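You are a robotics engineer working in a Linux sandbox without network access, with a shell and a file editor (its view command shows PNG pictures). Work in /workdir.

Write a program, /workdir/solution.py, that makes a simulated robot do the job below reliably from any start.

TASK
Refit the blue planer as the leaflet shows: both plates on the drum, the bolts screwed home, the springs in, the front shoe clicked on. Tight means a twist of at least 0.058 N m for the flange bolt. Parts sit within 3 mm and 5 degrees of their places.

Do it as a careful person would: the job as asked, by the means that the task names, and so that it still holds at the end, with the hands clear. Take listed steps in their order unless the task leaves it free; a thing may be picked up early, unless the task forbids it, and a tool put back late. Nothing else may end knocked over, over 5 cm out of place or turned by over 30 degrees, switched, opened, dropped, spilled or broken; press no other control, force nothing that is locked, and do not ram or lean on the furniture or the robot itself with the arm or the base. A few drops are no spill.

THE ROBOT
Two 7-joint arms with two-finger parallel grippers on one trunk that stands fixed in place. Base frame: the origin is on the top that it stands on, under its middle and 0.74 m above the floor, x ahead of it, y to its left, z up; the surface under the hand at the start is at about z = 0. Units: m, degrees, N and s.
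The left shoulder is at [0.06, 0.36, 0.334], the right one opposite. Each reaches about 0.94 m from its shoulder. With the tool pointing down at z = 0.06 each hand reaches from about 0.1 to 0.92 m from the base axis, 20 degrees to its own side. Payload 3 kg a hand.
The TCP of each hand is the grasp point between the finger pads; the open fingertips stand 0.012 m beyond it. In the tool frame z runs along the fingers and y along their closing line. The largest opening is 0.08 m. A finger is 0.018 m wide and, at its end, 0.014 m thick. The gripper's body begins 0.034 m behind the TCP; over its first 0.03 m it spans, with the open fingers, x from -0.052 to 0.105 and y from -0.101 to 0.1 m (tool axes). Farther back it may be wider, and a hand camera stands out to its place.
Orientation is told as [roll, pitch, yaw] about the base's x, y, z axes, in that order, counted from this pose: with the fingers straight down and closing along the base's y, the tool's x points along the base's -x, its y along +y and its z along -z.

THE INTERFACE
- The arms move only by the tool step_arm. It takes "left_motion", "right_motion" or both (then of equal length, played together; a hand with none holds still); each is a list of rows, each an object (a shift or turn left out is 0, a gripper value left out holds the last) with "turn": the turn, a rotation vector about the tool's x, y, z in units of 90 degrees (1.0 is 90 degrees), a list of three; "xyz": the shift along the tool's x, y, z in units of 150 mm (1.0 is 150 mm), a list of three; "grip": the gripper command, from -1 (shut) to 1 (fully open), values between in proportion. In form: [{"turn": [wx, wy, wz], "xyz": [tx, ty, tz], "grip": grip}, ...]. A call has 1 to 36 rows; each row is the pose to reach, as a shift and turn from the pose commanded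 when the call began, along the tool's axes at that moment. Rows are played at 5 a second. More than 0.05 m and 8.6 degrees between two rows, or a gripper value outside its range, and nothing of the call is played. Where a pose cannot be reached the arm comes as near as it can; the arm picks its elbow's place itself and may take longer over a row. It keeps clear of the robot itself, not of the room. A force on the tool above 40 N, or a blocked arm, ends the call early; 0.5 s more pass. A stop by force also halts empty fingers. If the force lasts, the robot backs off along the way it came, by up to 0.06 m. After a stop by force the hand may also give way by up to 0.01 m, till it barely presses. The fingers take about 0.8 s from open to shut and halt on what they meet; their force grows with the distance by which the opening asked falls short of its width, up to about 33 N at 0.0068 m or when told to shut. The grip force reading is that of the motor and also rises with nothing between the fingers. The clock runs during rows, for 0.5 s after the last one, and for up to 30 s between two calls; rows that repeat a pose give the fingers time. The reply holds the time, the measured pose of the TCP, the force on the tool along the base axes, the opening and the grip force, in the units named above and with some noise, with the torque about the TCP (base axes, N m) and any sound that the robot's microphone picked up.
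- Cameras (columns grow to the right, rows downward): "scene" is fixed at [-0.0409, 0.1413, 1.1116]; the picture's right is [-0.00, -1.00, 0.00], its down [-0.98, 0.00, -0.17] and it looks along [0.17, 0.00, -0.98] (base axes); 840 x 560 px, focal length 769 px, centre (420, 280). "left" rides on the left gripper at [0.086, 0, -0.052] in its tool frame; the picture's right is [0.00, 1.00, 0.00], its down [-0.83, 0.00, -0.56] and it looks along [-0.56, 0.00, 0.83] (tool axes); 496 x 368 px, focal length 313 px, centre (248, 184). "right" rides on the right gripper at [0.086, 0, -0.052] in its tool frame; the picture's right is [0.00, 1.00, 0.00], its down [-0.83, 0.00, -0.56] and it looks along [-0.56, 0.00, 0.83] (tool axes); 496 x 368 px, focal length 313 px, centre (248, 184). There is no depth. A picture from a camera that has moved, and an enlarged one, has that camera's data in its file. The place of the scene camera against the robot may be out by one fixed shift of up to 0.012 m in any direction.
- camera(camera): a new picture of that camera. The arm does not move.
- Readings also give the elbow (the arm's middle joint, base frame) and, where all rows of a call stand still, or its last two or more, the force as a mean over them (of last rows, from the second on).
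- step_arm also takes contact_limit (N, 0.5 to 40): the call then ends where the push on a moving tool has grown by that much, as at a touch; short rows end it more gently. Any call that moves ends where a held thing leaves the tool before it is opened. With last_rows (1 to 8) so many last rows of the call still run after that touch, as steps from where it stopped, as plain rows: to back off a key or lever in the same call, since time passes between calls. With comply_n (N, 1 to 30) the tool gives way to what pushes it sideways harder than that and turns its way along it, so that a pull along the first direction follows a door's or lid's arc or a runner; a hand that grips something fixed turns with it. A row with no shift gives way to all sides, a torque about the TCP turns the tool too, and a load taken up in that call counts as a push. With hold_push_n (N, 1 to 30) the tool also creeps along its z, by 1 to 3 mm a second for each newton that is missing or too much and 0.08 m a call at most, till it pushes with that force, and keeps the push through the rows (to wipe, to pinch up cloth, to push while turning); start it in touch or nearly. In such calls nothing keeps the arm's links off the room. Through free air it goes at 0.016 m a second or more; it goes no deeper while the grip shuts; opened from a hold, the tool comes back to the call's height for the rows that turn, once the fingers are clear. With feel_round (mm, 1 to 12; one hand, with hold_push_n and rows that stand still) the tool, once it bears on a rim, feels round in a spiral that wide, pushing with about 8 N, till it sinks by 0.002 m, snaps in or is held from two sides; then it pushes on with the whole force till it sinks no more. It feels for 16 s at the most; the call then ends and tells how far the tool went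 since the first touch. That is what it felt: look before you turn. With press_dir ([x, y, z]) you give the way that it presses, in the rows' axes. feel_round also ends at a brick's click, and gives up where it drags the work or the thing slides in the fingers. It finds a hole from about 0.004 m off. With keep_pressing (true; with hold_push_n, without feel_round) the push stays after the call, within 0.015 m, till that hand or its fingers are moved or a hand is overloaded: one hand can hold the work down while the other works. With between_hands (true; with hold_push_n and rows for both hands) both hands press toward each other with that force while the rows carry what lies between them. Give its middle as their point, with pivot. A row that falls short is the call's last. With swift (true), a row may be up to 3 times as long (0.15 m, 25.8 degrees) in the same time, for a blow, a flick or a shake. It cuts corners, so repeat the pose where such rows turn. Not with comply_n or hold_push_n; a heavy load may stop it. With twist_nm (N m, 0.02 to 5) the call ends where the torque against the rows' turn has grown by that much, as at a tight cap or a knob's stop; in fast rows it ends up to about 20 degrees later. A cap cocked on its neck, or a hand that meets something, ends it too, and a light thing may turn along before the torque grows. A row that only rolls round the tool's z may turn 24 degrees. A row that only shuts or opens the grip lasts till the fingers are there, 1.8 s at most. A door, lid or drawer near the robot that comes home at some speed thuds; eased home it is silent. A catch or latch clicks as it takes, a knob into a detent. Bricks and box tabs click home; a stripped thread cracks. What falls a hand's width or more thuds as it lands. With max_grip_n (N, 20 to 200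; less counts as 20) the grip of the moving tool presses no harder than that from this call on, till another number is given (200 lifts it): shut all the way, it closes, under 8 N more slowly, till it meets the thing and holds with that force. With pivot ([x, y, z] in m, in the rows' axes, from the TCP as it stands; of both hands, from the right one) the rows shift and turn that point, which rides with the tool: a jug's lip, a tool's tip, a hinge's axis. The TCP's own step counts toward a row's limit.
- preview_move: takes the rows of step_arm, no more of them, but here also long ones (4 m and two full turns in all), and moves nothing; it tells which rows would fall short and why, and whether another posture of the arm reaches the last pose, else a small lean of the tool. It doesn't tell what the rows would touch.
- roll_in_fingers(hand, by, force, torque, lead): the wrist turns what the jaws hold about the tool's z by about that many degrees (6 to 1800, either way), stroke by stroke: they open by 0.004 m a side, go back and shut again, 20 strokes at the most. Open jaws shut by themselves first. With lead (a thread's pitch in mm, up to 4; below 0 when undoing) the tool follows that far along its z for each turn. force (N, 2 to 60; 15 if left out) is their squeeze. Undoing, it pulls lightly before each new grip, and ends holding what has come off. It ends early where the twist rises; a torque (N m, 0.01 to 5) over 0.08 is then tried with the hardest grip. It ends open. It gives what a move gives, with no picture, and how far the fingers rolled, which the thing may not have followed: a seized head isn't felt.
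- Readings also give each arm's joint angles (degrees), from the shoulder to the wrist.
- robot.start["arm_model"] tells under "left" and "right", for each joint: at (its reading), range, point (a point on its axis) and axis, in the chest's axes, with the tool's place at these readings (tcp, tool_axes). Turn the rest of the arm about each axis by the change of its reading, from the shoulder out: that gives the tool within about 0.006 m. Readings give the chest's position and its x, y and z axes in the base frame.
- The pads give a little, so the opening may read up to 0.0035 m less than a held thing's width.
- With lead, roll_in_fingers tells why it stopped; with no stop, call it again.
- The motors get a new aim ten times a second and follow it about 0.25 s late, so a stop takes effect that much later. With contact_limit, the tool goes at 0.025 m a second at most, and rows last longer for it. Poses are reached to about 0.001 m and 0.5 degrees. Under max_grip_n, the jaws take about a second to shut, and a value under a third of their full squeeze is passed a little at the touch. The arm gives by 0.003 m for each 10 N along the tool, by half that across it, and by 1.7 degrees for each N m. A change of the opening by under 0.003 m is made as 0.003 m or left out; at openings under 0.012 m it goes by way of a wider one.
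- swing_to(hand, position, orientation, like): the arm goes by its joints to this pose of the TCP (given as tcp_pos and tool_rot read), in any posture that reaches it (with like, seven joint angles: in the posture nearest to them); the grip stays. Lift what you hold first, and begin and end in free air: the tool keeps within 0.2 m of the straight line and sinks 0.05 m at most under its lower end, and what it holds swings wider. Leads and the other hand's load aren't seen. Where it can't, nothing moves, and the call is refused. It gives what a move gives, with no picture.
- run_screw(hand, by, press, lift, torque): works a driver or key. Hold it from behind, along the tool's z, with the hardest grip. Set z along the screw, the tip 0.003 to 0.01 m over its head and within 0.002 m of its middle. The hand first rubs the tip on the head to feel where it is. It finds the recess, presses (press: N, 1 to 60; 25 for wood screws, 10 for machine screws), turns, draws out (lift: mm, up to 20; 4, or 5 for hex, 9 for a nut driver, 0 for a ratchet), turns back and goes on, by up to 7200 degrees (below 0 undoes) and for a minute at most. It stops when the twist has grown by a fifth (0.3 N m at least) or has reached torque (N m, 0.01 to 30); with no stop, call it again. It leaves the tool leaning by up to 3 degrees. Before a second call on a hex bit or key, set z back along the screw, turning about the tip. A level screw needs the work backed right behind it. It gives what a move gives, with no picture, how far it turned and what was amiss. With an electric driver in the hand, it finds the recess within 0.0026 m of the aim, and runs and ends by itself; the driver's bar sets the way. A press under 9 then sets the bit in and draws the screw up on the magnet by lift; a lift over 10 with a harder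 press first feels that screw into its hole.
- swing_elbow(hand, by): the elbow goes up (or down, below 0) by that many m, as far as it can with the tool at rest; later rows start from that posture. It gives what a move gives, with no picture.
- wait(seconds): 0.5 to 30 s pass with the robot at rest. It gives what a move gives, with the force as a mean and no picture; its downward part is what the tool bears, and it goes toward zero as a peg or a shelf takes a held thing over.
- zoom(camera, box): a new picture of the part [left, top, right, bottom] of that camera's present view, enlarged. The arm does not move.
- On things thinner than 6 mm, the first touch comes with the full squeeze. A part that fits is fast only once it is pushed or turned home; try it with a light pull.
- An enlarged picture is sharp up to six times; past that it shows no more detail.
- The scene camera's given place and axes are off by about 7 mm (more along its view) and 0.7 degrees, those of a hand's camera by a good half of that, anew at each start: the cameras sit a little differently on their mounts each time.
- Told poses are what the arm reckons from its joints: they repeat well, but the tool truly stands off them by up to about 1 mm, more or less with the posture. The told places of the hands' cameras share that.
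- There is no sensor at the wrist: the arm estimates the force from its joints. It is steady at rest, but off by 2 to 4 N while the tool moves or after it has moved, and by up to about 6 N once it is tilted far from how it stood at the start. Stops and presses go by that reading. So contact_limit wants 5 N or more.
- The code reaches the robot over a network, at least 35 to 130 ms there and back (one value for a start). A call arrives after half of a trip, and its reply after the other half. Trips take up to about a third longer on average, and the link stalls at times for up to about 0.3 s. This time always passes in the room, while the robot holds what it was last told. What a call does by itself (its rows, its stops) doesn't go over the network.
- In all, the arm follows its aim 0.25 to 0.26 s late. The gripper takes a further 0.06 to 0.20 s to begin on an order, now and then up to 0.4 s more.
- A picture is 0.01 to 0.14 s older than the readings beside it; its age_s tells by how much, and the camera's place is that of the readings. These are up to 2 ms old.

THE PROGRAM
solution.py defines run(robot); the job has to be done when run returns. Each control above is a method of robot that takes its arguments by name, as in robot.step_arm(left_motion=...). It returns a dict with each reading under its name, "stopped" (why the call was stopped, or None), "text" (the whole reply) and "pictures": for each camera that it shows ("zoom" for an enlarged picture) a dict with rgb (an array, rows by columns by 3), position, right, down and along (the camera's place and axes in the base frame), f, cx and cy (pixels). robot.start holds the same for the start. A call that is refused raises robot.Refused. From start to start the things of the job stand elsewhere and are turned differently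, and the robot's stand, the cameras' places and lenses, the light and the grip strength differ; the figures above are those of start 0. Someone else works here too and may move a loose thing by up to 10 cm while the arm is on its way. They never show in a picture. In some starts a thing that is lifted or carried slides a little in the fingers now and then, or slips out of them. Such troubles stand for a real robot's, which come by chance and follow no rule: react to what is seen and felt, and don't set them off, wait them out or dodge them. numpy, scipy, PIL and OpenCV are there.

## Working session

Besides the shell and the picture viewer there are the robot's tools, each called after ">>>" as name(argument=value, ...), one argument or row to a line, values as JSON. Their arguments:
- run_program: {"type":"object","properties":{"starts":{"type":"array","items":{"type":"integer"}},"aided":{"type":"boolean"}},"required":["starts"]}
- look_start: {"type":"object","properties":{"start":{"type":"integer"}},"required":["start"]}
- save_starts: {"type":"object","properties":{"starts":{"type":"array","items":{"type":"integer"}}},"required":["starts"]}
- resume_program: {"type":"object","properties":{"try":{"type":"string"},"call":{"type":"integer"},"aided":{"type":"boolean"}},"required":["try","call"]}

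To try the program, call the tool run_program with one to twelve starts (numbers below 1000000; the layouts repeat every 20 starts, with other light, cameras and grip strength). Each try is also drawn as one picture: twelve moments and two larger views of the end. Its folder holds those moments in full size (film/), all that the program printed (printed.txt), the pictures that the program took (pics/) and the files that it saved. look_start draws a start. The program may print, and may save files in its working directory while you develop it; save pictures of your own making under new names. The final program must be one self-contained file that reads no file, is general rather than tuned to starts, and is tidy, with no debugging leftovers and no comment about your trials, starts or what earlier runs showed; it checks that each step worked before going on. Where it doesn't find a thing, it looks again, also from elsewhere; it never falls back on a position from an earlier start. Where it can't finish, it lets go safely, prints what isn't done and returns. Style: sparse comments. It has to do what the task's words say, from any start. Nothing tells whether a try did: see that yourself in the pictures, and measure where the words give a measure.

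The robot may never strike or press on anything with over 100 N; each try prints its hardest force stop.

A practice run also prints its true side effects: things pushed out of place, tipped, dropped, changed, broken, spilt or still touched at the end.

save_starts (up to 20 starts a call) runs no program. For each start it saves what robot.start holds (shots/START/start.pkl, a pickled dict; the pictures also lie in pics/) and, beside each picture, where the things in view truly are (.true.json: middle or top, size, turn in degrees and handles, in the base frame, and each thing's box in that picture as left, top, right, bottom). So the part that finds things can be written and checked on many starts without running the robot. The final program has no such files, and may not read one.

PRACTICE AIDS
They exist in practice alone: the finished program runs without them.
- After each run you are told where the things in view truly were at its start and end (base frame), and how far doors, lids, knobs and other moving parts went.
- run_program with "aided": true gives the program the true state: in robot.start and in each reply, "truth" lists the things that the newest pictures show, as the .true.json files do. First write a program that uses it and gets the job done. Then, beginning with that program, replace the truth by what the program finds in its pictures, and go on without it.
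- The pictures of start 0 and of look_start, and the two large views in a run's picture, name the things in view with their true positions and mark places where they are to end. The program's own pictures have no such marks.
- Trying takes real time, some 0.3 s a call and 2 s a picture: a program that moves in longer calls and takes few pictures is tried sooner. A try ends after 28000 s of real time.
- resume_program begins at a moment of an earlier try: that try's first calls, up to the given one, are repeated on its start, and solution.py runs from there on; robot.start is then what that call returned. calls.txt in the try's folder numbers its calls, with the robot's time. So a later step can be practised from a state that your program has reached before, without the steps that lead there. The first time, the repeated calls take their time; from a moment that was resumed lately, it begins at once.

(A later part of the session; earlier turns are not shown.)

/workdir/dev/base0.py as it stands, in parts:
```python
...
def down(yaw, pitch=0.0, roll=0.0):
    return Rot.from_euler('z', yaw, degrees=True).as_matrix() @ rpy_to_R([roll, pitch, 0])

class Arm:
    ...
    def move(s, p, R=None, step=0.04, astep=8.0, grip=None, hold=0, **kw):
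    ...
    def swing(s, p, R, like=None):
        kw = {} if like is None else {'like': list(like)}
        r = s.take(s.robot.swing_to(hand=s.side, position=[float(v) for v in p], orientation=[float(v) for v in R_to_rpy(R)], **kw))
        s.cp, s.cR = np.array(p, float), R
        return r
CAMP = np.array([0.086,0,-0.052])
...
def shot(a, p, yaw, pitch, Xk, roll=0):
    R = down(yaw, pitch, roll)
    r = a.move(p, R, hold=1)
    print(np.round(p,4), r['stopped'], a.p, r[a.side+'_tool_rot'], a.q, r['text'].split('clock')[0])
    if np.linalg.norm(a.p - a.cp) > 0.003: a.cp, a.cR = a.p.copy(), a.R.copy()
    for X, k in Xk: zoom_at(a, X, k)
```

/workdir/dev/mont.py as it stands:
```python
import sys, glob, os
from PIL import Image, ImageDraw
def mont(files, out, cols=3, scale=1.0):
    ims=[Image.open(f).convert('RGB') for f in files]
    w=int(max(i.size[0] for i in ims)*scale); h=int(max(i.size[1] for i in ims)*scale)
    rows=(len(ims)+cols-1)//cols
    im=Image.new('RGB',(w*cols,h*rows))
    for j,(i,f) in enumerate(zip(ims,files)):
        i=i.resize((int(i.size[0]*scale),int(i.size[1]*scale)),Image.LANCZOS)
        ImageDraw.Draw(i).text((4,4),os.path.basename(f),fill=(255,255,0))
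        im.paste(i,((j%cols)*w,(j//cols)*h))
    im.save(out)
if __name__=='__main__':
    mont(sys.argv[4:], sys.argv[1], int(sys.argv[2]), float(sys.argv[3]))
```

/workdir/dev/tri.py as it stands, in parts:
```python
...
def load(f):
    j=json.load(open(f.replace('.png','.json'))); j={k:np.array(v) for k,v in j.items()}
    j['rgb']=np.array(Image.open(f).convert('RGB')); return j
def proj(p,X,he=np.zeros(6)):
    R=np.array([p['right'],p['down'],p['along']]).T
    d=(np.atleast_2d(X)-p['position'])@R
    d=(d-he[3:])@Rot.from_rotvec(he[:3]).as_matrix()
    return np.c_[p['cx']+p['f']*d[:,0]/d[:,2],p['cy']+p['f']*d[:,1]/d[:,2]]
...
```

View /workdir/view/a.png

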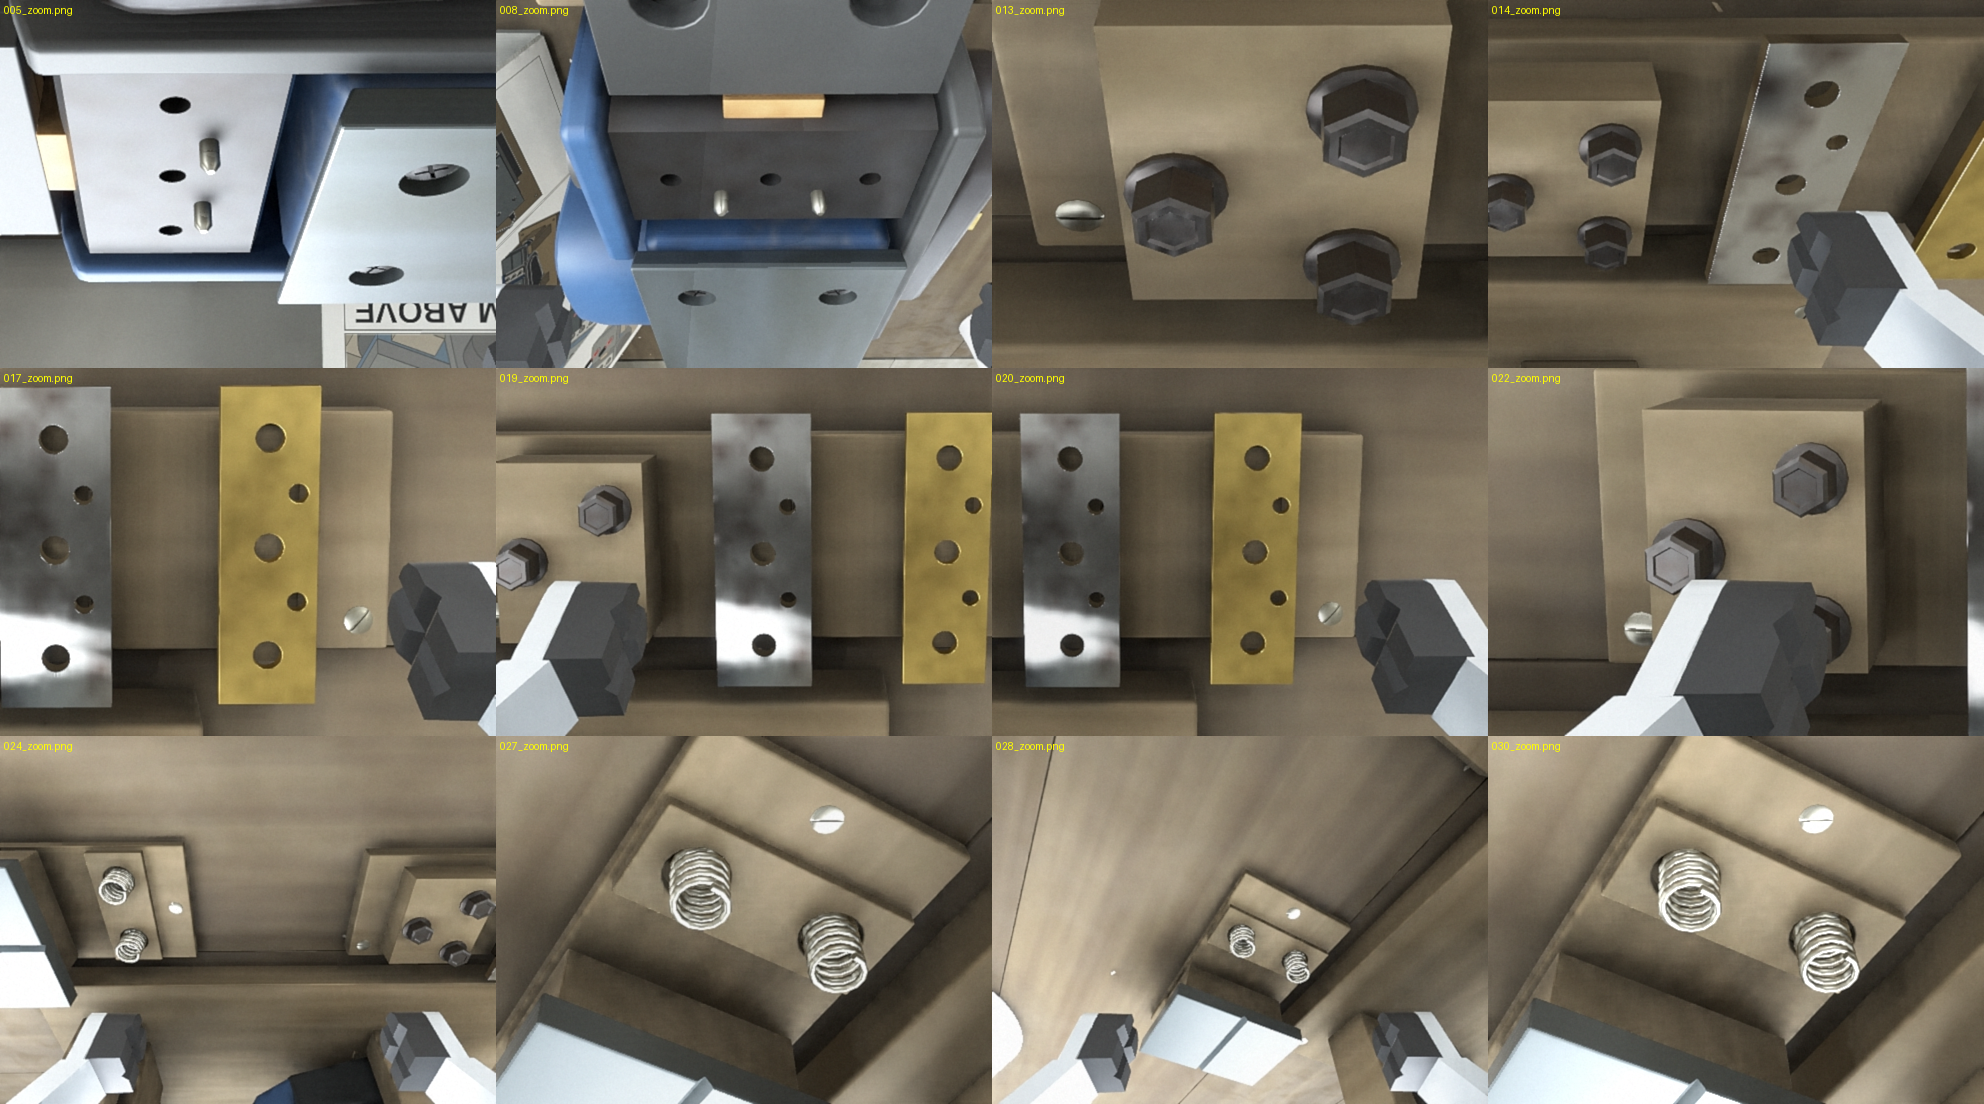

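```bash
cd /workdir; ls runs/006_start9/pics/*zoom.png | tail -5; python3 dev/mont.py view/a.png 2 2 $(ls runs/006_start9/pics/*zoom.png | tail -2)
```

```text
runs/006_start9/pics/031_zoom.png
runs/006_start9/pics/033_zoom.png
runs/006_start9/pics/034_zoom.png
runs/006_start9/pics/035_zoom.png
runs/006_start9/pics/037_zoom.png
```

View /workdir/view/a.png

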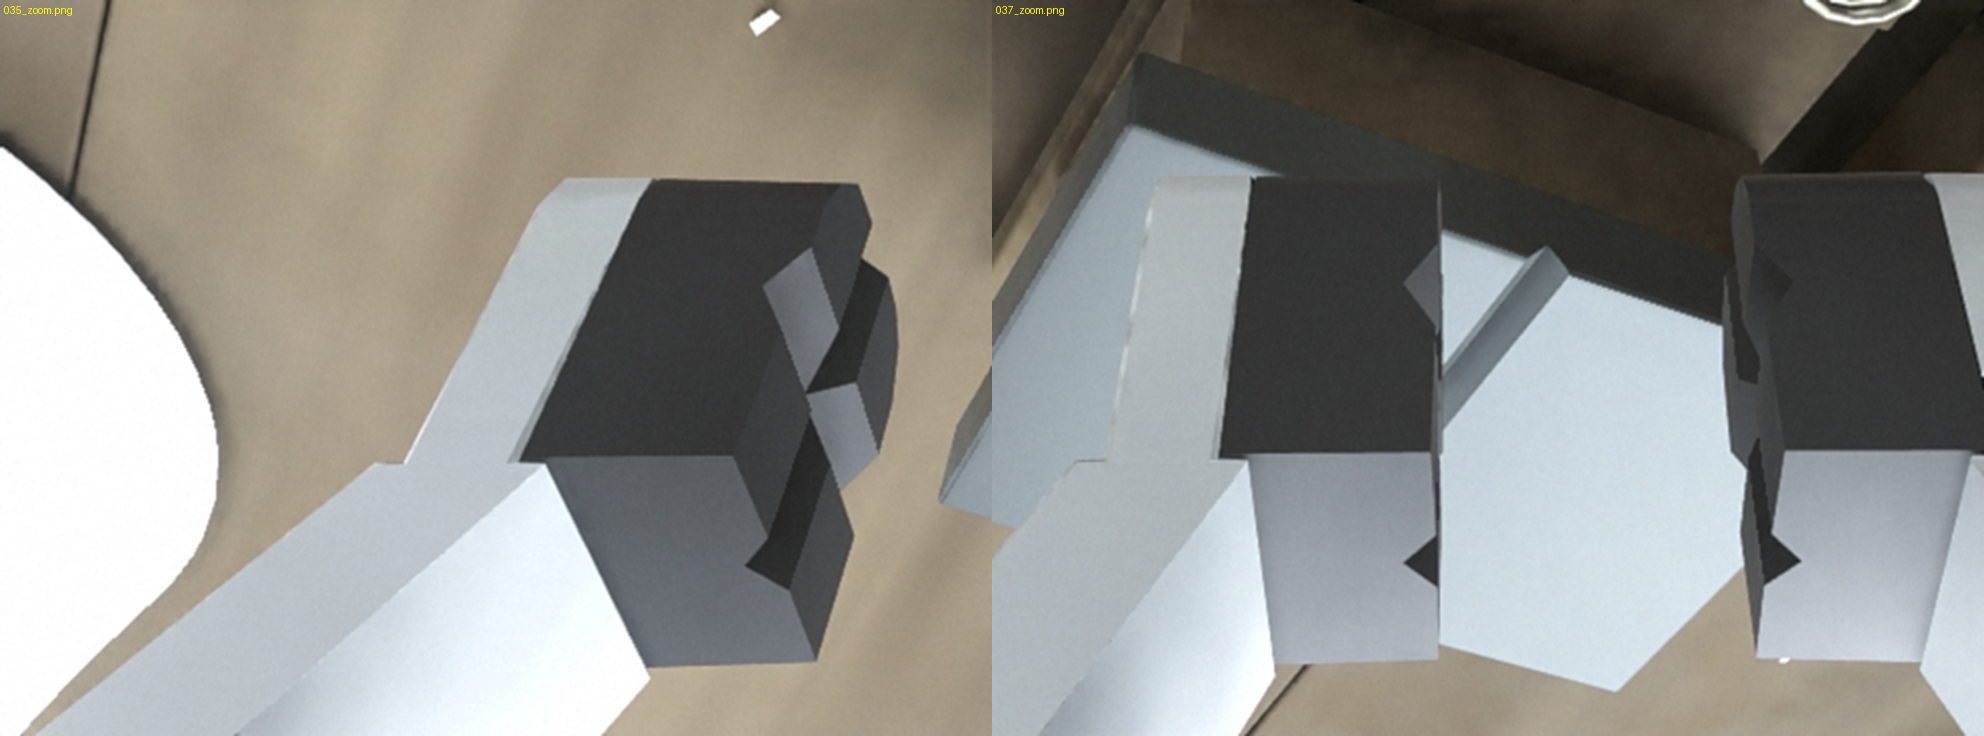

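```bash
cd /workdir; cat > dev/tri2.py <<'EOF'
import sys; sys.path.insert(0,'dev')
from tri import *
he=np.r_[np.radians([0.211,0.158,0.302]),np.array([-5.648,1.297,-2.140])/1000]
D='runs/006_start9/pics/'
a,b=load(D+'035_zoom.png'),load(D+'037_zoom.png')
Rc=np.array([[0,1,0],[-0.8266,0,-0.563],[-0.563,0,0.8266]])
for p in (a,b):
    p['position']=np.array([0.0864,0,-0.0521]); p['right'],p['down'],p['along']=Rc
pts={'A inner base corner':((734,456),(439,451)),'B far':((816,660),(446,659)),'C vgroove':((746,565),(412,562)),'D cross':((763,286),(412,284)),'E junction tip':((652,180),(260,178)),'F white tip':((566,179),(167,177)),'G white step':((405,463),(114,460)),'H pad tip':((857,184),(446,181)),'I':((377,463),(85,461)),'J':((811,248),(446,245)),'K':((768,540),(446,535))}
for n,(u,v) in pts.items():
    s=least_squares(lambda x:np.r_[proj(a,x-[0,0.04,0],he)[0]-np.array(u)/2,proj(b,x-[0,0.00785,0],he)[0]-np.array(v)/2],np.zeros(3))
    print(n,np.round(s.x*1000,1),np.round(s.fun,1))
EOF
python3 dev/tri2.py
```

```text
A inner base corner [ 8.4 -0.3 -5.4] [-0.  -0.1  0.   0.1]
B far [-8.9 -0.3 -5.4] [ 0.   0.9 -0.  -0.9]
C vgroove [-0.3 -1.7 -5.5] [ 0.   0.4 -0.  -0.4]
D cross [ 8.6 -1.7  3.2] [ 0.   0.6 -0.  -0.6]
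E junction tip [ 8.  -9.7 10. ] [ 0.   0.5 -0.  -0.5]
F white tip [  7.2 -14.6  10.8] [ 0.   0.5 -0.  -0.5]
G white step [  8.5 -14.5  -5.7] [ 0.   0.4 -0.  -0.4]
H pad tip [ 5.4 -0.3 11.8] [ 0.   0.2 -0.  -0.2]
I [  8.4 -15.8  -5.7] [ 0.   0.7 -0.  -0.7]
J [ 8.5 -0.1  5.5] [ 0.   0.3 -0.  -0.3]
K [ 2.2 -0.1 -5.6] [-0.  -0.1  0.   0.1]
```

```bash
cd /workdir
cat > dev/e5.py <<'EOF'
def run(robot):
    L, Rr = Arm(robot, 'left'), Arm(robot, 'right')
    log=[]
    def rec(r):
        log.append({k:(v if k!='pictures' else {c:{a:b for a,b in p.items() if a!='rgb'} for c,p in v.items()}) for k,v in r.items()})
    t=time.time()
    r=L.swing([0.1,0.85,0.5], down(90), like=[-90,0,0,100,0,80,0]); print(r['text'])
    for p,yaw,pitch in (([0.25,0.0,0.33],0,34),([0.25,-0.1,0.30],90,34),([0.3,0.1,0.28],60,10),([0.20,0.05,0.25],0,0),([0.2,0.0,0.25],-90,0),([0.15,0.1,0.3],180,0),([0.3,-0.2,0.3],90,0)):
        try: r=Rr.swing(p, down(yaw,pitch)); rec(r)
        except robot.Refused as e: print(e); continue
        rec(robot.camera(camera='right'))
        rec(robot.camera(camera='scene'))
        rec(robot.wait(seconds=0.5))
    pickle.dump(log,open('log.pkl','wb'))
    print(time.time()-t)
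EOF
cat dev/base0.py dev/e5.py > solution.py
```

```text
(no output)
```

>>> run_program(
  starts=[9,8],
)

```text
start 9: the program ran to its end; ended at 31 s after 29 calls; force stops 0; side effects: none; picture: runs/007_start9/film.png
truly, at the start (base frame, m): setting plate middle [0.244, 0.1, 0.021], turned -90.0 degrees; drum clamp plate middle [0.244, 0.048, 0.022], turned -90.0 degrees; shoe spring middle [0.225, -0.17, 0.014], turned -83.0 degrees; shoe spring middle [0.263, -0.171, 0.014], turned -90.0 degrees; flange bolt middle [0.231, 0.005, 0.022], turned -90.0 degrees; flange bolt middle [0.261, 0.005, 0.022], turned -90.0 degrees; flange bolt middle [0.246, -0.019, 0.022], turned -90.0 degrees; front shoe middle [0.244, -0.229, 0.025], turned -90.0 degrees; planer leaflet middle [0.594, 0.138, 0.133], turned -91.0 degrees
truly, at the end (base frame, m): setting plate middle [0.244, 0.1, 0.021], turned -90.0 degrees; drum clamp plate middle [0.244, 0.048, 0.022], turned -90.0 degrees; shoe spring middle [0.225, -0.17, 0.014], turned -83.0 degrees; shoe spring middle [0.263, -0.171, 0.014], turned -90.0 degrees; flange bolt middle [0.231, 0.005, 0.022], turned -90.0 degrees; flange bolt middle [0.261, 0.005, 0.022], turned -90.0 degrees; flange bolt middle [0.246, -0.019, 0.022], turned -90.0 degrees; front shoe middle [0.244, -0.229, 0.025], turned -90.0 degrees; pivot nut middle [0.377, -0.52, 0.049], turned -90.0 degrees
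clock: 3.7
left_tcp_pos: [0.0995, 0.8499, 0.4999]
left_tool_rot: [0.0, 0.2, 90.0]
left_ft_force: [0.4, -0.6, 0.3]
left_torque: [0.09, 0.16, -0.25]
left_opening: 0.08
left_grip_force: 0.0
left_joint angles: [-84.2, -12.1, -1.1, 107.4, -0.2, 84.9, 4.8]
left_elbow: [0.0599, 0.3739, 0.66]
right_tcp_pos: [0.4767, -0.2661, 0.454]
right_tool_rot: [0.0, 0.0, 0.0]
right_ft_force: [-0.1, 0.0, 0.1]
right_torque: [0.0, -0.01, 0.0]
right_opening: 0.08
right_grip_force: 0.1
right_joint angles: [4.9, -24.3, 6.4, 125.5, 2.7, 78.6, 10.2]
right_elbow: [0.0043, -0.3561, 0.656]
chest position: [0.0, 0.0, 0.334]
chest axes: [[1.0, 0.0001, 0.0], [-0.0001, 1.0, 0.0], [0.0, 0.0, 1.0]]
48.231146574020386

start 8: the program ran to its end; ended at 30 s after 29 calls; force stops 0; side effects: none; picture: runs/007_start8/film.png
truly, at the start (base frame, m): setting plate middle [0.244, 0.25, 0.021], turned -90.0 degrees; drum clamp plate middle [0.244, 0.198, 0.022], turned -90.0 degrees; shoe spring middle [0.225, -0.021, 0.014], turned -90.0 degrees; shoe spring middle [0.262, -0.02, 0.014], turned -86.0 degrees; flange bolt middle [0.231, 0.155, 0.022], turned -90.0 degrees; flange bolt middle [0.261, 0.155, 0.022], turned -90.0 degrees; flange bolt middle [0.246, 0.131, 0.022], turned -90.0 degrees; front shoe middle [0.252, -0.143, 0.014], turned 99.0 degrees; planer leaflet middle [0.594, 0.379, 0.133], turned -91.0 degrees
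truly, at the end (base frame, m): setting plate middle [0.244, 0.25, 0.021], turned -90.0 degrees; drum clamp plate middle [0.244, 0.198, 0.022], turned -90.0 degrees; shoe spring middle [0.225, -0.021, 0.014], turned -90.0 degrees; shoe spring middle [0.262, -0.02, 0.014], turned -86.0 degrees; flange bolt middle [0.231, 0.155, 0.022], turned -90.0 degrees; flange bolt middle [0.261, 0.155, 0.022], turned -90.0 degrees; flange bolt middle [0.246, 0.131, 0.022], turned -90.0 degrees; front shoe middle [0.252, -0.143, 0.014], turned 99.0 degrees
clock: 2.8
left_tcp_pos: [0.0998, 0.85, 0.4999]
left_tool_rot: [-0.1, 0.0, 89.7]
left_ft_force: [-0.6, -1.0, 0.8]
left_torque: [0.36, -0.05, -0.01]
left_opening: 0.08
left_grip_force: 0.0
left_joint angles: [-83.6, -12.2, -1.5, 107.6, -0.2, 84.7, 4.6]
left_elbow: [0.059, 0.3739, 0.66]
right_tcp_pos: [0.484, -0.027, 0.4309]
right_tool_rot: [0.0, 0.0, 0.1]
right_ft_force: [0.1, -0.1, 0.0]
right_torque: [0.0, 0.01, 0.0]
right_opening: 0.08
right_grip_force: 0.0
right_joint angles: [33.3, -4.3, 4.7, 108.9, 0.4, 75.3, 37.8]
right_elbow: [0.1048, -0.3219, 0.6549]
chest position: [0.0001, -0.0001, 0.3339]
chest axes: [[1.0, 0.0002, 0.0], [-0.0002, 1.0, 0.0], [0.0, 0.0, 1.0]]
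49.801363468170166
```

```bash
cd /workdir; python3 -c "
import pickle, numpy as np, glob
from scipy.spatial.transform import Rotation as Rot
np.set_printoptions(suppress=True)
for f in sorted(glob.glob('runs/00[78]*/log.pkl')):
  log=pickle.load(open(f,'rb'))
  print(f,list(log[1].keys()))
  for s in log:
    if 'right' in s['pictures']:
        h='right'
        R=Rot.from_euler('xyz',s[h+'_tool_rot'],degrees=True).as_matrix()@np.diag([-1,1,-1])
        q=s['pictures'][h]
        print('     ',h,np.round(R.T@(q['position']-s[h+'_tcp_pos']),4),np.round(R.T@q['along'],4),np.round(R.T@q['right'],4),s['right_opening'],s['right_joint angles'])
"
```

```text
runs/007_start8/log.pkl ['stopped', 'text', 'taken', 'pictures']Traceback (most recent call last):
  File "<string>", line 11, in <module>
    R=Rot.from_euler('xyz',s[h+'_tool_rot'],degrees=True).as_matrix()@np.diag([-1,1,-1])
                           ~^^^^^^^^^^^^^^^
KeyError: 'right_tool_rot'
```

```bash
cd /workdir; python3 -c "
import pickle, numpy as np, glob
from scipy.spatial.transform import Rotation as Rot
np.set_printoptions(suppress=True)
for f in sorted(glob.glob('runs/00[78]*/log.pkl')):
  log=pickle.load(open(f,'rb'))
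  for i in range(0,len(log),4):
     for s in (log[i],log[i+3]):
        h='right'
        R=Rot.from_euler('xyz',s[h+'_tool_rot'],degrees=True).as_matrix()@np.diag([-1,1,-1])
        q=log[i+1]['pictures'][h]
        print('     ',h,np.round(R.T@(q['position']-s[h+'_tcp_pos']),4),np.round(R.T@q['along'],4),np.round(R.T@q['right'],4),s['right_opening'],s['right_tcp_pos'],s['right_joint angles'])
"
```

```text
      right [ 0.0868  0.0002 -0.0512] [-0.561  -0.0008  0.8279] [-0.0024  1.     -0.0007] 0.08 [0.2501, -0.0004, 0.3306] [55.4, -11.6, -4.9, 131.7, 24.6, 83.2, 42.8]
      right [ 0.0871  0.0001 -0.0516] [-0.5639 -0.0008  0.8259] [-0.0024  1.     -0.0007] 0.08 [0.2498, -0.0003, 0.33] [55.4, -11.5, -4.9, 131.7, 24.7, 83.3, 42.7]
      right [ 0.0863  0.0004 -0.0521] [-0.5613 -0.0012  0.8276] [-0.0023  1.     -0.0001] 0.08 [0.2501, -0.0996, 0.3] [62.1, -18.1, 0.9, 141.6, -14.5, 87.6, -22.4]
      right [ 0.0864  0.0001 -0.0521] [-0.5613  0.0003  0.8276] [0.0006 1.     0.0001] 0.08 [0.25, -0.0995, 0.2999] [62.1, -18.1, 0.9, 141.5, -14.5, 87.6, -22.3]
      right [ 0.0866  0.0002 -0.0523] [-0.563  -0.0013  0.8264] [-0.0007  1.      0.0011] 0.08 [0.2997, 0.1007, 0.2796] [59.7, 4.0, 2.8, 119.8, 0.0, 66.5, 2.5]
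      right [ 0.0863  0.0006 -0.0523] [-0.5616 -0.002   0.8273] [-0.0024  1.      0.0008] 0.08 [0.2998, 0.1004, 0.2798] [59.6, 3.9, 2.8, 119.9, 0.0, 66.4, 2.4]
      right [ 0.0869 -0.0002 -0.0521] [-0.5627 -0.0012  0.8267] [-0.0002  1.      0.0015] 0.08 [0.2005, 0.0502, 0.2497] [21.9, -19.4, 49.2, 145.6, 19.7, 49.2, 56.3]
      right [ 0.0868 -0.0001 -0.052 ] [-0.5627 -0.0017  0.8267] [-0.0037  1.     -0.0003] 0.08 [0.2004, 0.0504, 0.2498] [21.9, -19.4, 49.2, 145.5, 19.7, 49.3, 56.2]
      right [ 0.0864 -0.0003 -0.0519] [-0.5632 -0.0004  0.8263] [-0.0016  1.     -0.0006] 0.08 [0.1998, -0.0002, 0.2502] [121.4, -34.5, -53.4, 152.6, -33.8, 54.9, -175.5]
      right [ 0.0864 -0.0005 -0.0519] [-0.5632  0.0006  0.8263] [ 0.0001  1.     -0.0006] 0.08 [0.1998, -0.0002, 0.2502] [121.4, -34.5, -53.4, 152.6, -33.8, 54.9, -175.4]
      right [ 0.0863  0.0001 -0.052 ] [-0.5626 -0.0003  0.8267] [-0.001   1.     -0.0004] 0.08 [0.1498, 0.1001, 0.2997] [65.8, -11.4, 12.8, 136.2, 3.1, 55.2, -103.5]
      right [ 0.0863  0.0001 -0.0518] [-0.5626  0.0002  0.8267] [-0.0028  1.     -0.0022] 0.08 [0.1498, 0.1, 0.2999] [65.8, -11.5, 12.8, 136.2, 3.1, 55.2, -103.6]
      right [ 0.0863  0.0003 -0.0521] [-0.5609 -0.0004  0.8279] [-0.0004  1.      0.0002] 0.08 [0.2999, -0.2002, 0.3] [30.9, -47.9, 2.7, 164.8, 2.4, 63.2, -58.4]
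      right [ 0.0866  0.0007 -0.0519] [-0.5637 -0.0024  0.8259] [-0.0039  1.      0.0002] 0.08 [0.3, -0.2001, 0.2998] [30.9, -47.9, 2.8, 164.7, 2.3, 63.2, -58.4]
      right [ 0.0861  0.0001 -0.0524] [-0.5637  0.0005  0.826 ] [ 0.0003  1.     -0.0004] 0.08 [0.2499, 0.0001, 0.3297] [30.8, -11.9, 18.3, 131.3, 28.4, 85.4, 39.3]
      right [ 0.0861  0.0001 -0.0524] [-0.5637  0.0019  0.826 ] [ 0.0003  1.     -0.0021] 0.08 [0.2499, -0.0, 0.3297] [30.8, -11.9, 18.3, 131.3, 28.4, 85.4, 39.3]
      right [ 0.0863 -0.0002 -0.0523] [-0.562  -0.0014  0.8271] [-0.0013  1.      0.0007] 0.08 [0.2502, -0.0999, 0.2997] [61.6, -18.1, 1.3, 141.6, -14.4, 87.6, -22.9]
      right [ 0.0864 -0.0004 -0.0521] [-0.5635 -0.0013  0.8262] [0.0016 1.     0.0027] 0.08 [0.2502, -0.0999, 0.2997] [61.6, -18.0, 1.3, 141.6, -14.3, 87.6, -22.8]
      right [ 0.0863 -0.0004 -0.0522] [-0.5637  0.0016  0.8259] [-0.0016  1.     -0.0029] 0.08 [0.3001, 0.1005, 0.2796] [59.1, 3.9, 3.4, 119.8, 0.0, 66.4, 2.2]
      right [ 0.0859  0.0003 -0.052 ] [-0.5623 -0.0027  0.8269] [-0.0016  1.      0.0023] 0.08 [0.3003, 0.1001, 0.28] [59.0, 3.8, 3.3, 120.0, 0.3, 66.2, 2.0]
      right [ 0.0862  0.0002 -0.0521] [-0.5637  0.0004  0.8259] [0.0007 1.     0.0001] 0.08 [0.1998, 0.0503, 0.2497] [21.8, -19.6, 49.4, 145.7, 20.0, 49.0, 56.3]
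      right [ 0.0863  0.0004 -0.052 ] [-0.5637 -0.0016  0.8259] [-0.0028  1.      0.0001] 0.08 [0.1999, 0.0504, 0.2498] [21.8, -19.6, 49.3, 145.7, 20.0, 49.0, 56.2]
      right [ 0.0869  0.0003 -0.0522] [-0.5614  0.0015  0.8275] [ 0.0001  1.     -0.0018] 0.08 [0.1996, -0.0002, 0.2502] [122.0, -35.0, -53.9, 152.5, -34.4, 55.1, -175.1]
      right [ 0.0869  0.0003 -0.0522] [-0.5614  0.0015  0.8275] [ 0.0001  1.     -0.0018] 0.08 [0.1996, -0.0002, 0.2502] [122.0, -34.9, -53.9, 152.5, -34.4, 55.1, -175.1]
      right [ 0.0868  0.0001 -0.0521] [-0.5615 -0.0008  0.8274] [-0.0009  1.      0.0005] 0.08 [0.1504, 0.0999, 0.3001] [65.7, -11.7, 12.8, 136.5, 3.1, 54.9, -103.6]
      right [ 0.0868 -0.0002 -0.0522] [-0.5615  0.0001  0.8274] [0.0008 1.     0.0005] 0.08 [0.1504, 0.0998, 0.3] [65.7, -11.7, 12.8, 136.4, 3.1, 54.9, -103.5]
      right [ 0.0863 -0.0004 -0.0519] [-0.5614  0.0001  0.8275] [0.002  1.     0.0013] 0.08 [0.3005, -0.2001, 0.3001] [30.7, -48.1, 2.7, 164.9, 2.7, 63.0, -58.6]
      right [ 0.0866 -0.0002 -0.0518] [-0.5643 -0.0019  0.8256] [-0.0015  1.      0.0013] 0.08 [0.3003, -0.2, 0.2999] [30.7, -48.1, 2.9, 164.9, 2.6, 63.0, -58.7]
```

```bash
cd /workdir; cat > dev/e6.py <<'EOF'
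def run(robot):
    L, Rr = Arm(robot, 'left'), Arm(robot, 'right')
    H=np.array([0.379,-0.139,0.152])
    Rr.move([0.36,-0.15,0.30], down(0,0))
    for tgt in ([0.379,-0.139,0.19],[0.380,-0.139,0.19],[0.3805,-0.139,0.19],[0.3805,-0.139,0.1895]):
        r=Rr.move(tgt, down(0,0))
        print('move',r['right_tcp_pos'],r['right_tool_rot'])
        for i in range(4):
            p=robot.zoom(camera='right',box=[208,200,288,260])['pictures']['zoom']
            g=p['rgb'].astype(np.float32).mean(2)
            if tgt[0]==0.379 and i==0: g0=g
            print(p['position'],p['right'],p['down'],np.round(cv2.phaseCorrelate(g0,g)[0],2))
            r=robot.wait(seconds=0.5)
            print('     ',r['right_tcp_pos'],r['right_tool_rot'],r['right_mean force'] if 'right_mean force' in r else r['right_ft_force'])
EOF
cat dev/base0.py dev/e6.py > solution.py
```

```text
(no output)
```

>>> run_program(
  starts=[9],
)

```text
start 9: the program ran to its end; ended at 25 s after 37 calls; force stops 0; side effects: none; picture: runs/008_start9/film.png
truly, at the start (base frame, m): setting plate middle [0.244, 0.1, 0.021], turned -90.0 degrees; drum clamp plate middle [0.244, 0.048, 0.022], turned -90.0 degrees; shoe spring middle [0.225, -0.17, 0.014], turned -83.0 degrees; shoe spring middle [0.263, -0.171, 0.014], turned -90.0 degrees; flange bolt middle [0.231, 0.005, 0.022], turned -90.0 degrees; flange bolt middle [0.261, 0.005, 0.022], turned -90.0 degrees; flange bolt middle [0.246, -0.019, 0.022], turned -90.0 degrees; front shoe middle [0.244, -0.229, 0.025], turned -90.0 degrees; planer leaflet middle [0.594, 0.138, 0.133], turned -91.0 degrees
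truly, at the end (base frame, m): setting plate middle [0.244, 0.1, 0.021], turned -90.0 degrees; drum clamp plate middle [0.244, 0.048, 0.022], turned -90.0 degrees; shoe spring middle [0.225, -0.17, 0.014], turned -83.0 degrees; shoe spring middle [0.263, -0.171, 0.014], turned -90.0 degrees; flange bolt middle [0.231, 0.005, 0.022], turned -90.0 degrees; flange bolt middle [0.261, 0.005, 0.022], turned -90.0 degrees; flange bolt middle [0.246, -0.019, 0.022], turned -90.0 degrees; front shoe middle [0.244, -0.229, 0.025], turned -90.0 degrees; planer leaflet middle [0.594, 0.138, 0.133], turned -91.0 degrees; pivot nut middle [0.377, -0.52, 0.049], turned -90.0 degrees
0.0, 0.0, 0.0] [0.98, -1.22, 0.54]
[ 0.2928 -0.1389  0.2423] [-3.0e-04  1.0e+00  1.3e-03] [ 8.258e-01 -5.000e-04  5.640e-01] [-0.76 -0.12]
      [0.3792, -0.1391, 0.1904] [0.0, 0.0, 0.0] [0.98, -1.22, 0.54]
[ 0.2928 -0.1389  0.2423] [-3.0e-04  1.0e+00  1.3e-03] [ 8.258e-01 -5.000e-04  5.640e-01] [-0.7  -0.01]
      [0.3792, -0.1391, 0.1904] [0.0, 0.0, 0.0] [0.99, -1.18, 0.56]
move [0.38, -0.1387, 0.1904] [0.0, 0.0, 0.0]
[ 0.2939 -0.1384  0.2424] [-0.     1.     0.001] [ 8.260e-01 -5.000e-04  5.637e-01] [-0.17  0.58]
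      [0.3799, -0.1388, 0.1903] [0.0, 0.0, 0.0] [0.8, -0.8, -0.1]
[ 0.2938 -0.1384  0.2424] [-0.     1.     0.001] [ 8.260e-01 -6.000e-04  5.637e-01] [ -4.81 -11.54]
      [0.3799, -0.1388, 0.1903] [0.0, 0.0, 0.0] [0.78, -0.8, -0.12]
[ 0.2938 -0.1384  0.2424] [-0.     1.     0.001] [ 8.260e-01 -6.000e-04  5.637e-01] [-0.34  0.6 ]
      [0.3799, -0.1388, 0.1903] [0.0, 0.0, 0.0] [0.79, -0.78, -0.08]
[ 0.2938 -0.1384  0.2424] [-0.     1.     0.001] [ 8.260e-01 -6.000e-04  5.637e-01] [-0.34  0.73]
      [0.3799, -0.1387, 0.1903] [0.0, 0.0, 0.0] [0.77, -0.79, -0.05]
move [0.3813, -0.1386, 0.1905] [0.0, 0.0, 0.0]
[ 0.295  -0.1384  0.2425] [-2.0e-04  1.0e+00  1.3e-03] [ 8.260e-01 -6.000e-04  5.637e-01] [0.08 0.45]
      [0.3813, -0.1387, 0.1904] [0.0, 0.0, 0.0] [0.52, -0.82, 0.04]
[ 0.295  -0.1384  0.2425] [-0.      1.      0.0014] [ 8.260e-01 -8.000e-04  5.637e-01] [0.26 0.39]
      [0.3813, -0.1387, 0.1904] [0.0, 0.0, 0.0] [0.52, -0.8, 0.04]
[ 0.295  -0.1384  0.2425] [-0.      1.      0.0014] [ 8.260e-01 -8.000e-04  5.637e-01] [0.22 0.04]
      [0.3813, -0.1387, 0.1904] [0.0, 0.0, 0.0] [0.49, -0.77, 0.03]
[ 0.295  -0.1384  0.2425] [-0.      1.      0.0014] [ 8.260e-01 -8.000e-04  5.637e-01] [0.14 0.23]
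      [0.3813, -0.1387, 0.1904] [0.0, 0.0, 0.0] [0.49, -0.79, 0.02]
move [0.3813, -0.1384, 0.1894] [0.0, 0.0, 0.0]
[ 0.2949 -0.1382  0.2412] [-1.0e-04  1.0e+00  1.6e-03] [ 8.257e-01 -8.000e-04  5.641e-01] [0.72 0.17]
      [0.3812, -0.1385, 0.1894] [0.0, 0.0, 0.0] [0.62, -0.42, -0.04]
[ 0.2949 -0.1382  0.2412] [-0.      1.      0.0016] [ 0.8258 -0.0009  0.564 ] [0.61 0.08]
      [0.3812, -0.1385, 0.1894] [0.0, 0.0, 0.0] [0.63, -0.43, 0.03]
[ 0.2949 -0.1382  0.2412] [-0.      1.      0.0016] [ 0.8258 -0.0009  0.564 ] [0.56 0.08]
      [0.3812, -0.1385, 0.1894] [0.0, 0.0, 0.0] [0.64, -0.46, -0.01]
[ 0.2949 -0.1382  0.2412] [-0.      1.      0.0016] [ 0.8258 -0.0009  0.564 ] [0.68 0.22]
      [0.3812, -0.1385, 0.1894] [0.0, 0.0, 0.0] [0.68, -0.45, 0.01]
```

```bash
cd /workdir; head -12 runs/008_start9/printed.txt; python3 -c "
import sys; sys.path.insert(0,'dev')
from tri import *
import glob
np.set_printoptions(suppress=True)
he=np.r_[np.radians([0.211,0.158,0.302]),np.array([-5.648,1.297,-2.140])/1000]
for f in sorted(glob.glob('runs/008_start9/pics/*zoom.png')):
    p=load(f); g=cv2.GaussianBlur(p['rgb'].astype(np.float32).mean(2),(0,0),1.5)
    m=(g<np.median(g)*0.45).astype(np.uint8)
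    n,l,st,c=cv2.connectedComponentsWithStats(m)
    i=1+np.argmax(st[1:,4])
    s=least_squares(lambda x:proj(p,[x[0],x[1],0.152],he)[0]-c[i],[0.379,-0.139])
    print(f[-12:],np.round(c[i],2),st[i,4],np.round(s.x*1000,2),p['position'])
"; python3 dev/mont.py view/a.png 2 0.7 $(ls runs/008_start9/pics/*zoom.png | head -1)
```

```text
move [0.3792, -0.1391, 0.1905] [0.0, 0.1, 0.0]
[ 0.2929 -0.1388  0.2424] [2.e-04 1.e+00 6.e-04] [ 8.266e-01 -6.000e-04  5.628e-01] [0.  0.5]
      [0.3792, -0.1392, 0.1904] [0.0, 0.0, 0.0] [0.95, -1.22, 0.56]
[ 0.2928 -0.1389  0.2423] [-2.0e-04  1.0e+00  1.3e-03] [ 8.258e-01 -6.000e-04  5.640e-01] [-0.54 -0.3 ]
      [0.3792, -0.1391, 0.1904] [0.0, 0.0, 0.0] [0.98, -1.22, 0.54]
[ 0.2928 -0.1389  0.2423] [-3.0e-04  1.0e+00  1.3e-03] [ 8.258e-01 -5.000e-04  5.640e-01] [-0.76 -0.12]
      [0.3792, -0.1391, 0.1904] [0.0, 0.0, 0.0] [0.98, -1.22, 0.54]
[ 0.2928 -0.1389  0.2423] [-3.0e-04  1.0e+00  1.3e-03] [ 8.258e-01 -5.000e-04  5.640e-01] [-0.7  -0.01]
      [0.3792, -0.1391, 0.1904] [0.0, 0.0, 0.0] [0.99, -1.18, 0.56]
move [0.38, -0.1387, 0.1904] [0.0, 0.0, 0.0]
[ 0.2939 -0.1384  0.2424] [-0.     1.     0.001] [ 8.260e-01 -5.000e-04  5.637e-01] [-0.17  0.58]
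      [0.3799, -0.1388, 0.1903] [0.0, 0.0, 0.0] [0.8, -0.8, -0.1]
003_zoom.png [316.7  179.13] 4571 [ 377.23 -139.71] [ 0.2929 -0.1388  0.2424]
005_zoom.png [316.06 178.22] 4565 [ 377.2  -139.75] [ 0.2928 -0.1389  0.2423]
008_zoom.png [315.84 178.4 ] 4570 [ 377.22 -139.76] [ 0.2928 -0.1389  0.2423]
010_zoom.png [315.93 178.52] 4568 [ 377.23 -139.75] [ 0.2928 -0.1389  0.2423]
013_zoom.png [311.26 166.25] 4638 [ 377.3  -139.62] [ 0.2939 -0.1384  0.2424]
015_zoom.png [311.79 167.26] 4634 [ 377.29 -139.59] [ 0.2938 -0.1384  0.2424]
018_zoom.png [311.68 167.45] 4625 [ 377.3  -139.59] [ 0.2938 -0.1384  0.2424]
020_zoom.png [311.66 167.48] 4637 [ 377.3  -139.59] [ 0.2938 -0.1384  0.2424]
023_zoom.png [307.28 155.32] 4710 [ 377.55 -139.84] [ 0.295  -0.1384  0.2425]
025_zoom.png [307.59 156.47] 4719 [ 377.65 -139.83] [ 0.295  -0.1384  0.2425]
028_zoom.png [307.37 156.57] 4714 [ 377.65 -139.84] [ 0.295  -0.1384  0.2425]
030_zoom.png [307.49 156.55] 4705 [ 377.65 -139.84] [ 0.295  -0.1384  0.2425]
033_zoom.png [307.76 167.01] 4758 [ 377.36 -139.64] [ 0.2949 -0.1382  0.2412]
035_zoom.png [307.99 166.9 ] 4747 [ 377.33 -139.63] [ 0.2949 -0.1382  0.2412]
038_zoom.png [307.99 167.03] 4752 [ 377.34 -139.63] [ 0.2949 -0.1382  0.2412]
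040_zoom.png [307.95 167.04] 4741 [ 377.34 -139.63] [ 0.2949 -0.1382  0.2412]
```

```bash
cd /workdir
cat > dev/e7.py <<'EOF'
def run(robot):
    L, Rr = Arm(robot, 'left'), Arm(robot, 'right')
    Rr.swing([0.1,-0.85,0.5], down(-90), like=[-90,0,0,100,0,80,0])
    S=np.array([0.241,-0.167,0.02])
    L.swing([0.2,-0.1,0.3], down(-17))
    shot(L,[0.241,-0.167,0.2],-17,34,[(S,2.5)])
    shot(L,[0.20,-0.155,0.15],-17,0,[(S,2)])
    shot(L,[0.165,-0.145,0.06],-17,0,[(S,1.6)])
    shot(L,[0.165,-0.145,0.03],-17,-12,[(S,1.6)])
    shot(L,[0.165,-0.145,0.15],-17,0,[])
    shot(L,[0.22,-0.2,0.15],50,0,[(S,2)])
    shot(L,[0.215,-0.21,0.065],60,-10,[(S,1.3)])
    robot.wait(seconds=10)
    print(robot.camera(camera='left')['truth'])
EOF
cat dev/base0.py dev/e7.py > solution.py
```

```text
(no output)
```

>>> run_program(
  starts=[15],
  aided=true,
)

```text
start 15: the program ran to its end; ended at 29 s after 17 calls; force stops 0; side effects: none; picture: runs/009_start15/film.png
truly, at the start (base frame, m): setting plate middle [0.244, 0.25, 0.021], turned -90.0 degrees; drum clamp plate middle [0.244, 0.198, 0.022], turned -90.0 degrees; shoe spring middle [0.225, -0.021, 0.014], turned -90.0 degrees; shoe spring middle [0.263, -0.021, 0.014], turned -90.0 degrees; flange bolt middle [0.231, 0.155, 0.022], turned -90.0 degrees; flange bolt middle [0.261, 0.155, 0.022], turned -90.0 degrees; flange bolt middle [0.246, 0.131, 0.022], turned -90.0 degrees; front shoe middle [0.241, -0.167, 0.017], turned 73.0 degrees; planer leaflet middle [0.561, 0.309, 0.133], turned -77.0 degrees
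truly, at the end (base frame, m): setting plate middle [0.244, 0.25, 0.021], turned -90.0 degrees; drum clamp plate middle [0.244, 0.198, 0.022], turned -90.0 degrees; shoe spring middle [0.263, -0.021, 0.014], turned -90.0 degrees; flange bolt middle [0.231, 0.155, 0.022], turned -90.0 degrees; flange bolt middle [0.261, 0.155, 0.022], turned -90.0 degrees; front shoe middle [0.241, -0.167, 0.017], turned 73.0 degrees; pivot nut middle [0.377, -0.37, 0.049], turned -90.0 degrees; split bar middle [0.242, -0.48, 0.02], turned -90.0 degrees; new bar middle [0.377, -0.49, 0.042], turned -90.0 degrees
[ 0.241 -0.167  0.2  ] None [ 0.2408 -0.1669  0.1999] [0.1, 34.1, -17.0] [ 42.5  25.7  23.3 105.6  15.6  74.6  41.4] 
[ 0.2   -0.155  0.15 ] None [ 0.1997 -0.1552  0.1502] [-0.1, -0.1, -17.0] [ 55.5  14.5  19.  130.7  -8.2  35.7  63.6] 
[ 0.165 -0.145  0.06 ] None [ 0.1648 -0.1448  0.0604] [-0.1, -0.1, -17.0] [ 61.2  24.9  15.1 133.1 -16.1  23.5  72.8] 
[ 0.165 -0.145  0.03 ] None [ 0.1651 -0.145   0.0303] [-0.1, -12.1, -16.7] [ 80.3  28.4  -3.5 133.3 -36.1  15.   95.2] 
[ 0.165 -0.145  0.15 ] None [ 0.1649 -0.1449  0.1504] [0.0, -0.1, -17.0] [ 60.8  11.9  17.1 134.2  -6.3  34.5  65.8] 
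[ 0.22 -0.2   0.15] None [ 0.2196 -0.2003  0.1494] [0.2, 0.0, 50.0] [ 87.8  21.1 -13.9 120.    7.9  39.9 118.7] 
[ 0.215 -0.21   0.065] None [ 0.2166 -0.2063  0.0935] [0.2, -6.5, 56.6] [109.3  34.9 -34.6 114.6  21.7  42.6 118.5] 
[{'name': 'setting plate', 'centre': [0.244, 0.25, 0.021], 'size': [0.024, 0.079, 0.002], 'yaw': -90.0, 'tilt': 0, 'foot_top_z': [0.02, 0.023]}, {'name': 'drum clamp plate', 'centre': [0.244, 0.198, 0.022], 'size': [0.027, 0.079, 0.004], 'yaw': -90.0, 'tilt': 0, 'foot_top_z': [0.02, 0.024]}, {'name': 'shoe spring', 'centre': [0.225, -0.021, 0.014], 'size': [0.014, 0.014, 0.017], 'yaw': -90.0, 'tilt': 0, 'foot_top_z': [0.006, 0.023]}, {'name': 'shoe spring', 'centre': [0.263, -0.021, 0.014], 'size': [0.014, 0.014, 0.017], 'yaw': -90.0, 'tilt': 0, 'foot_top_z': [0.006, 0.023]}, {'name': 'flange bolt', 'centre': [0.231, 0.155, 0.022], 'size': [0.014, 0.014, 0.018], 'yaw': -90.0, 'tilt': 0, 'foot_top_z': [0.013, 0.031]}, {'name': 'flange bolt', 'centre': [0.261, 0.155, 0.022], 'size': [0.014, 0.014, 0.018], 'yaw': -90.0, 'tilt': 0, 'foot_top_z': [0.013, 0.031]}, {'name': 'flange bolt', 'centre': [0.246, 0.131, 0.022], 'size': [0.014, 0.014, 0.018], 'yaw': -90.0, 'tilt': 0, 'foot_top_z': [0.013, 0.031]}, {'name': 'front shoe', 'centre': [0.241, -0.167, 0.017], 'size': [0.058, 0.081, 0.033], 'yaw': 73.0, 'tilt': 0, 'foot_top_z': [0.0, 0.033]}, {'name': 'pivot nut', 'centre': [0.377, -0.37, 0.049], 'size': [0.036, 0.036, 0.025], 'yaw': -90.0, 'tilt': 0, 'foot_top_z': [0.037, 0.062]}, {'name': 'split bar', 'centre': [0.242, -0.48, 0.02], 'size': [0.27, 0.028, 0.04], 'yaw': -90.0, 'tilt': 0, 'foot_top_z': [0.0, 0.04]}, {'name': 'new bar', 'centre': [0.377, -0.49, 0.042], 'size': [0.27, 0.028, 0.04], 'yaw': -90.0, 'tilt': 0, 'foot_top_z': [0.022, 0.062]}]
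```

```bash
cd /workdir; python3 dev/mont.py view/a.png 3 1.2 $(ls runs/009_start15/pics/*zoom.png)
```

```text
(no output)
```

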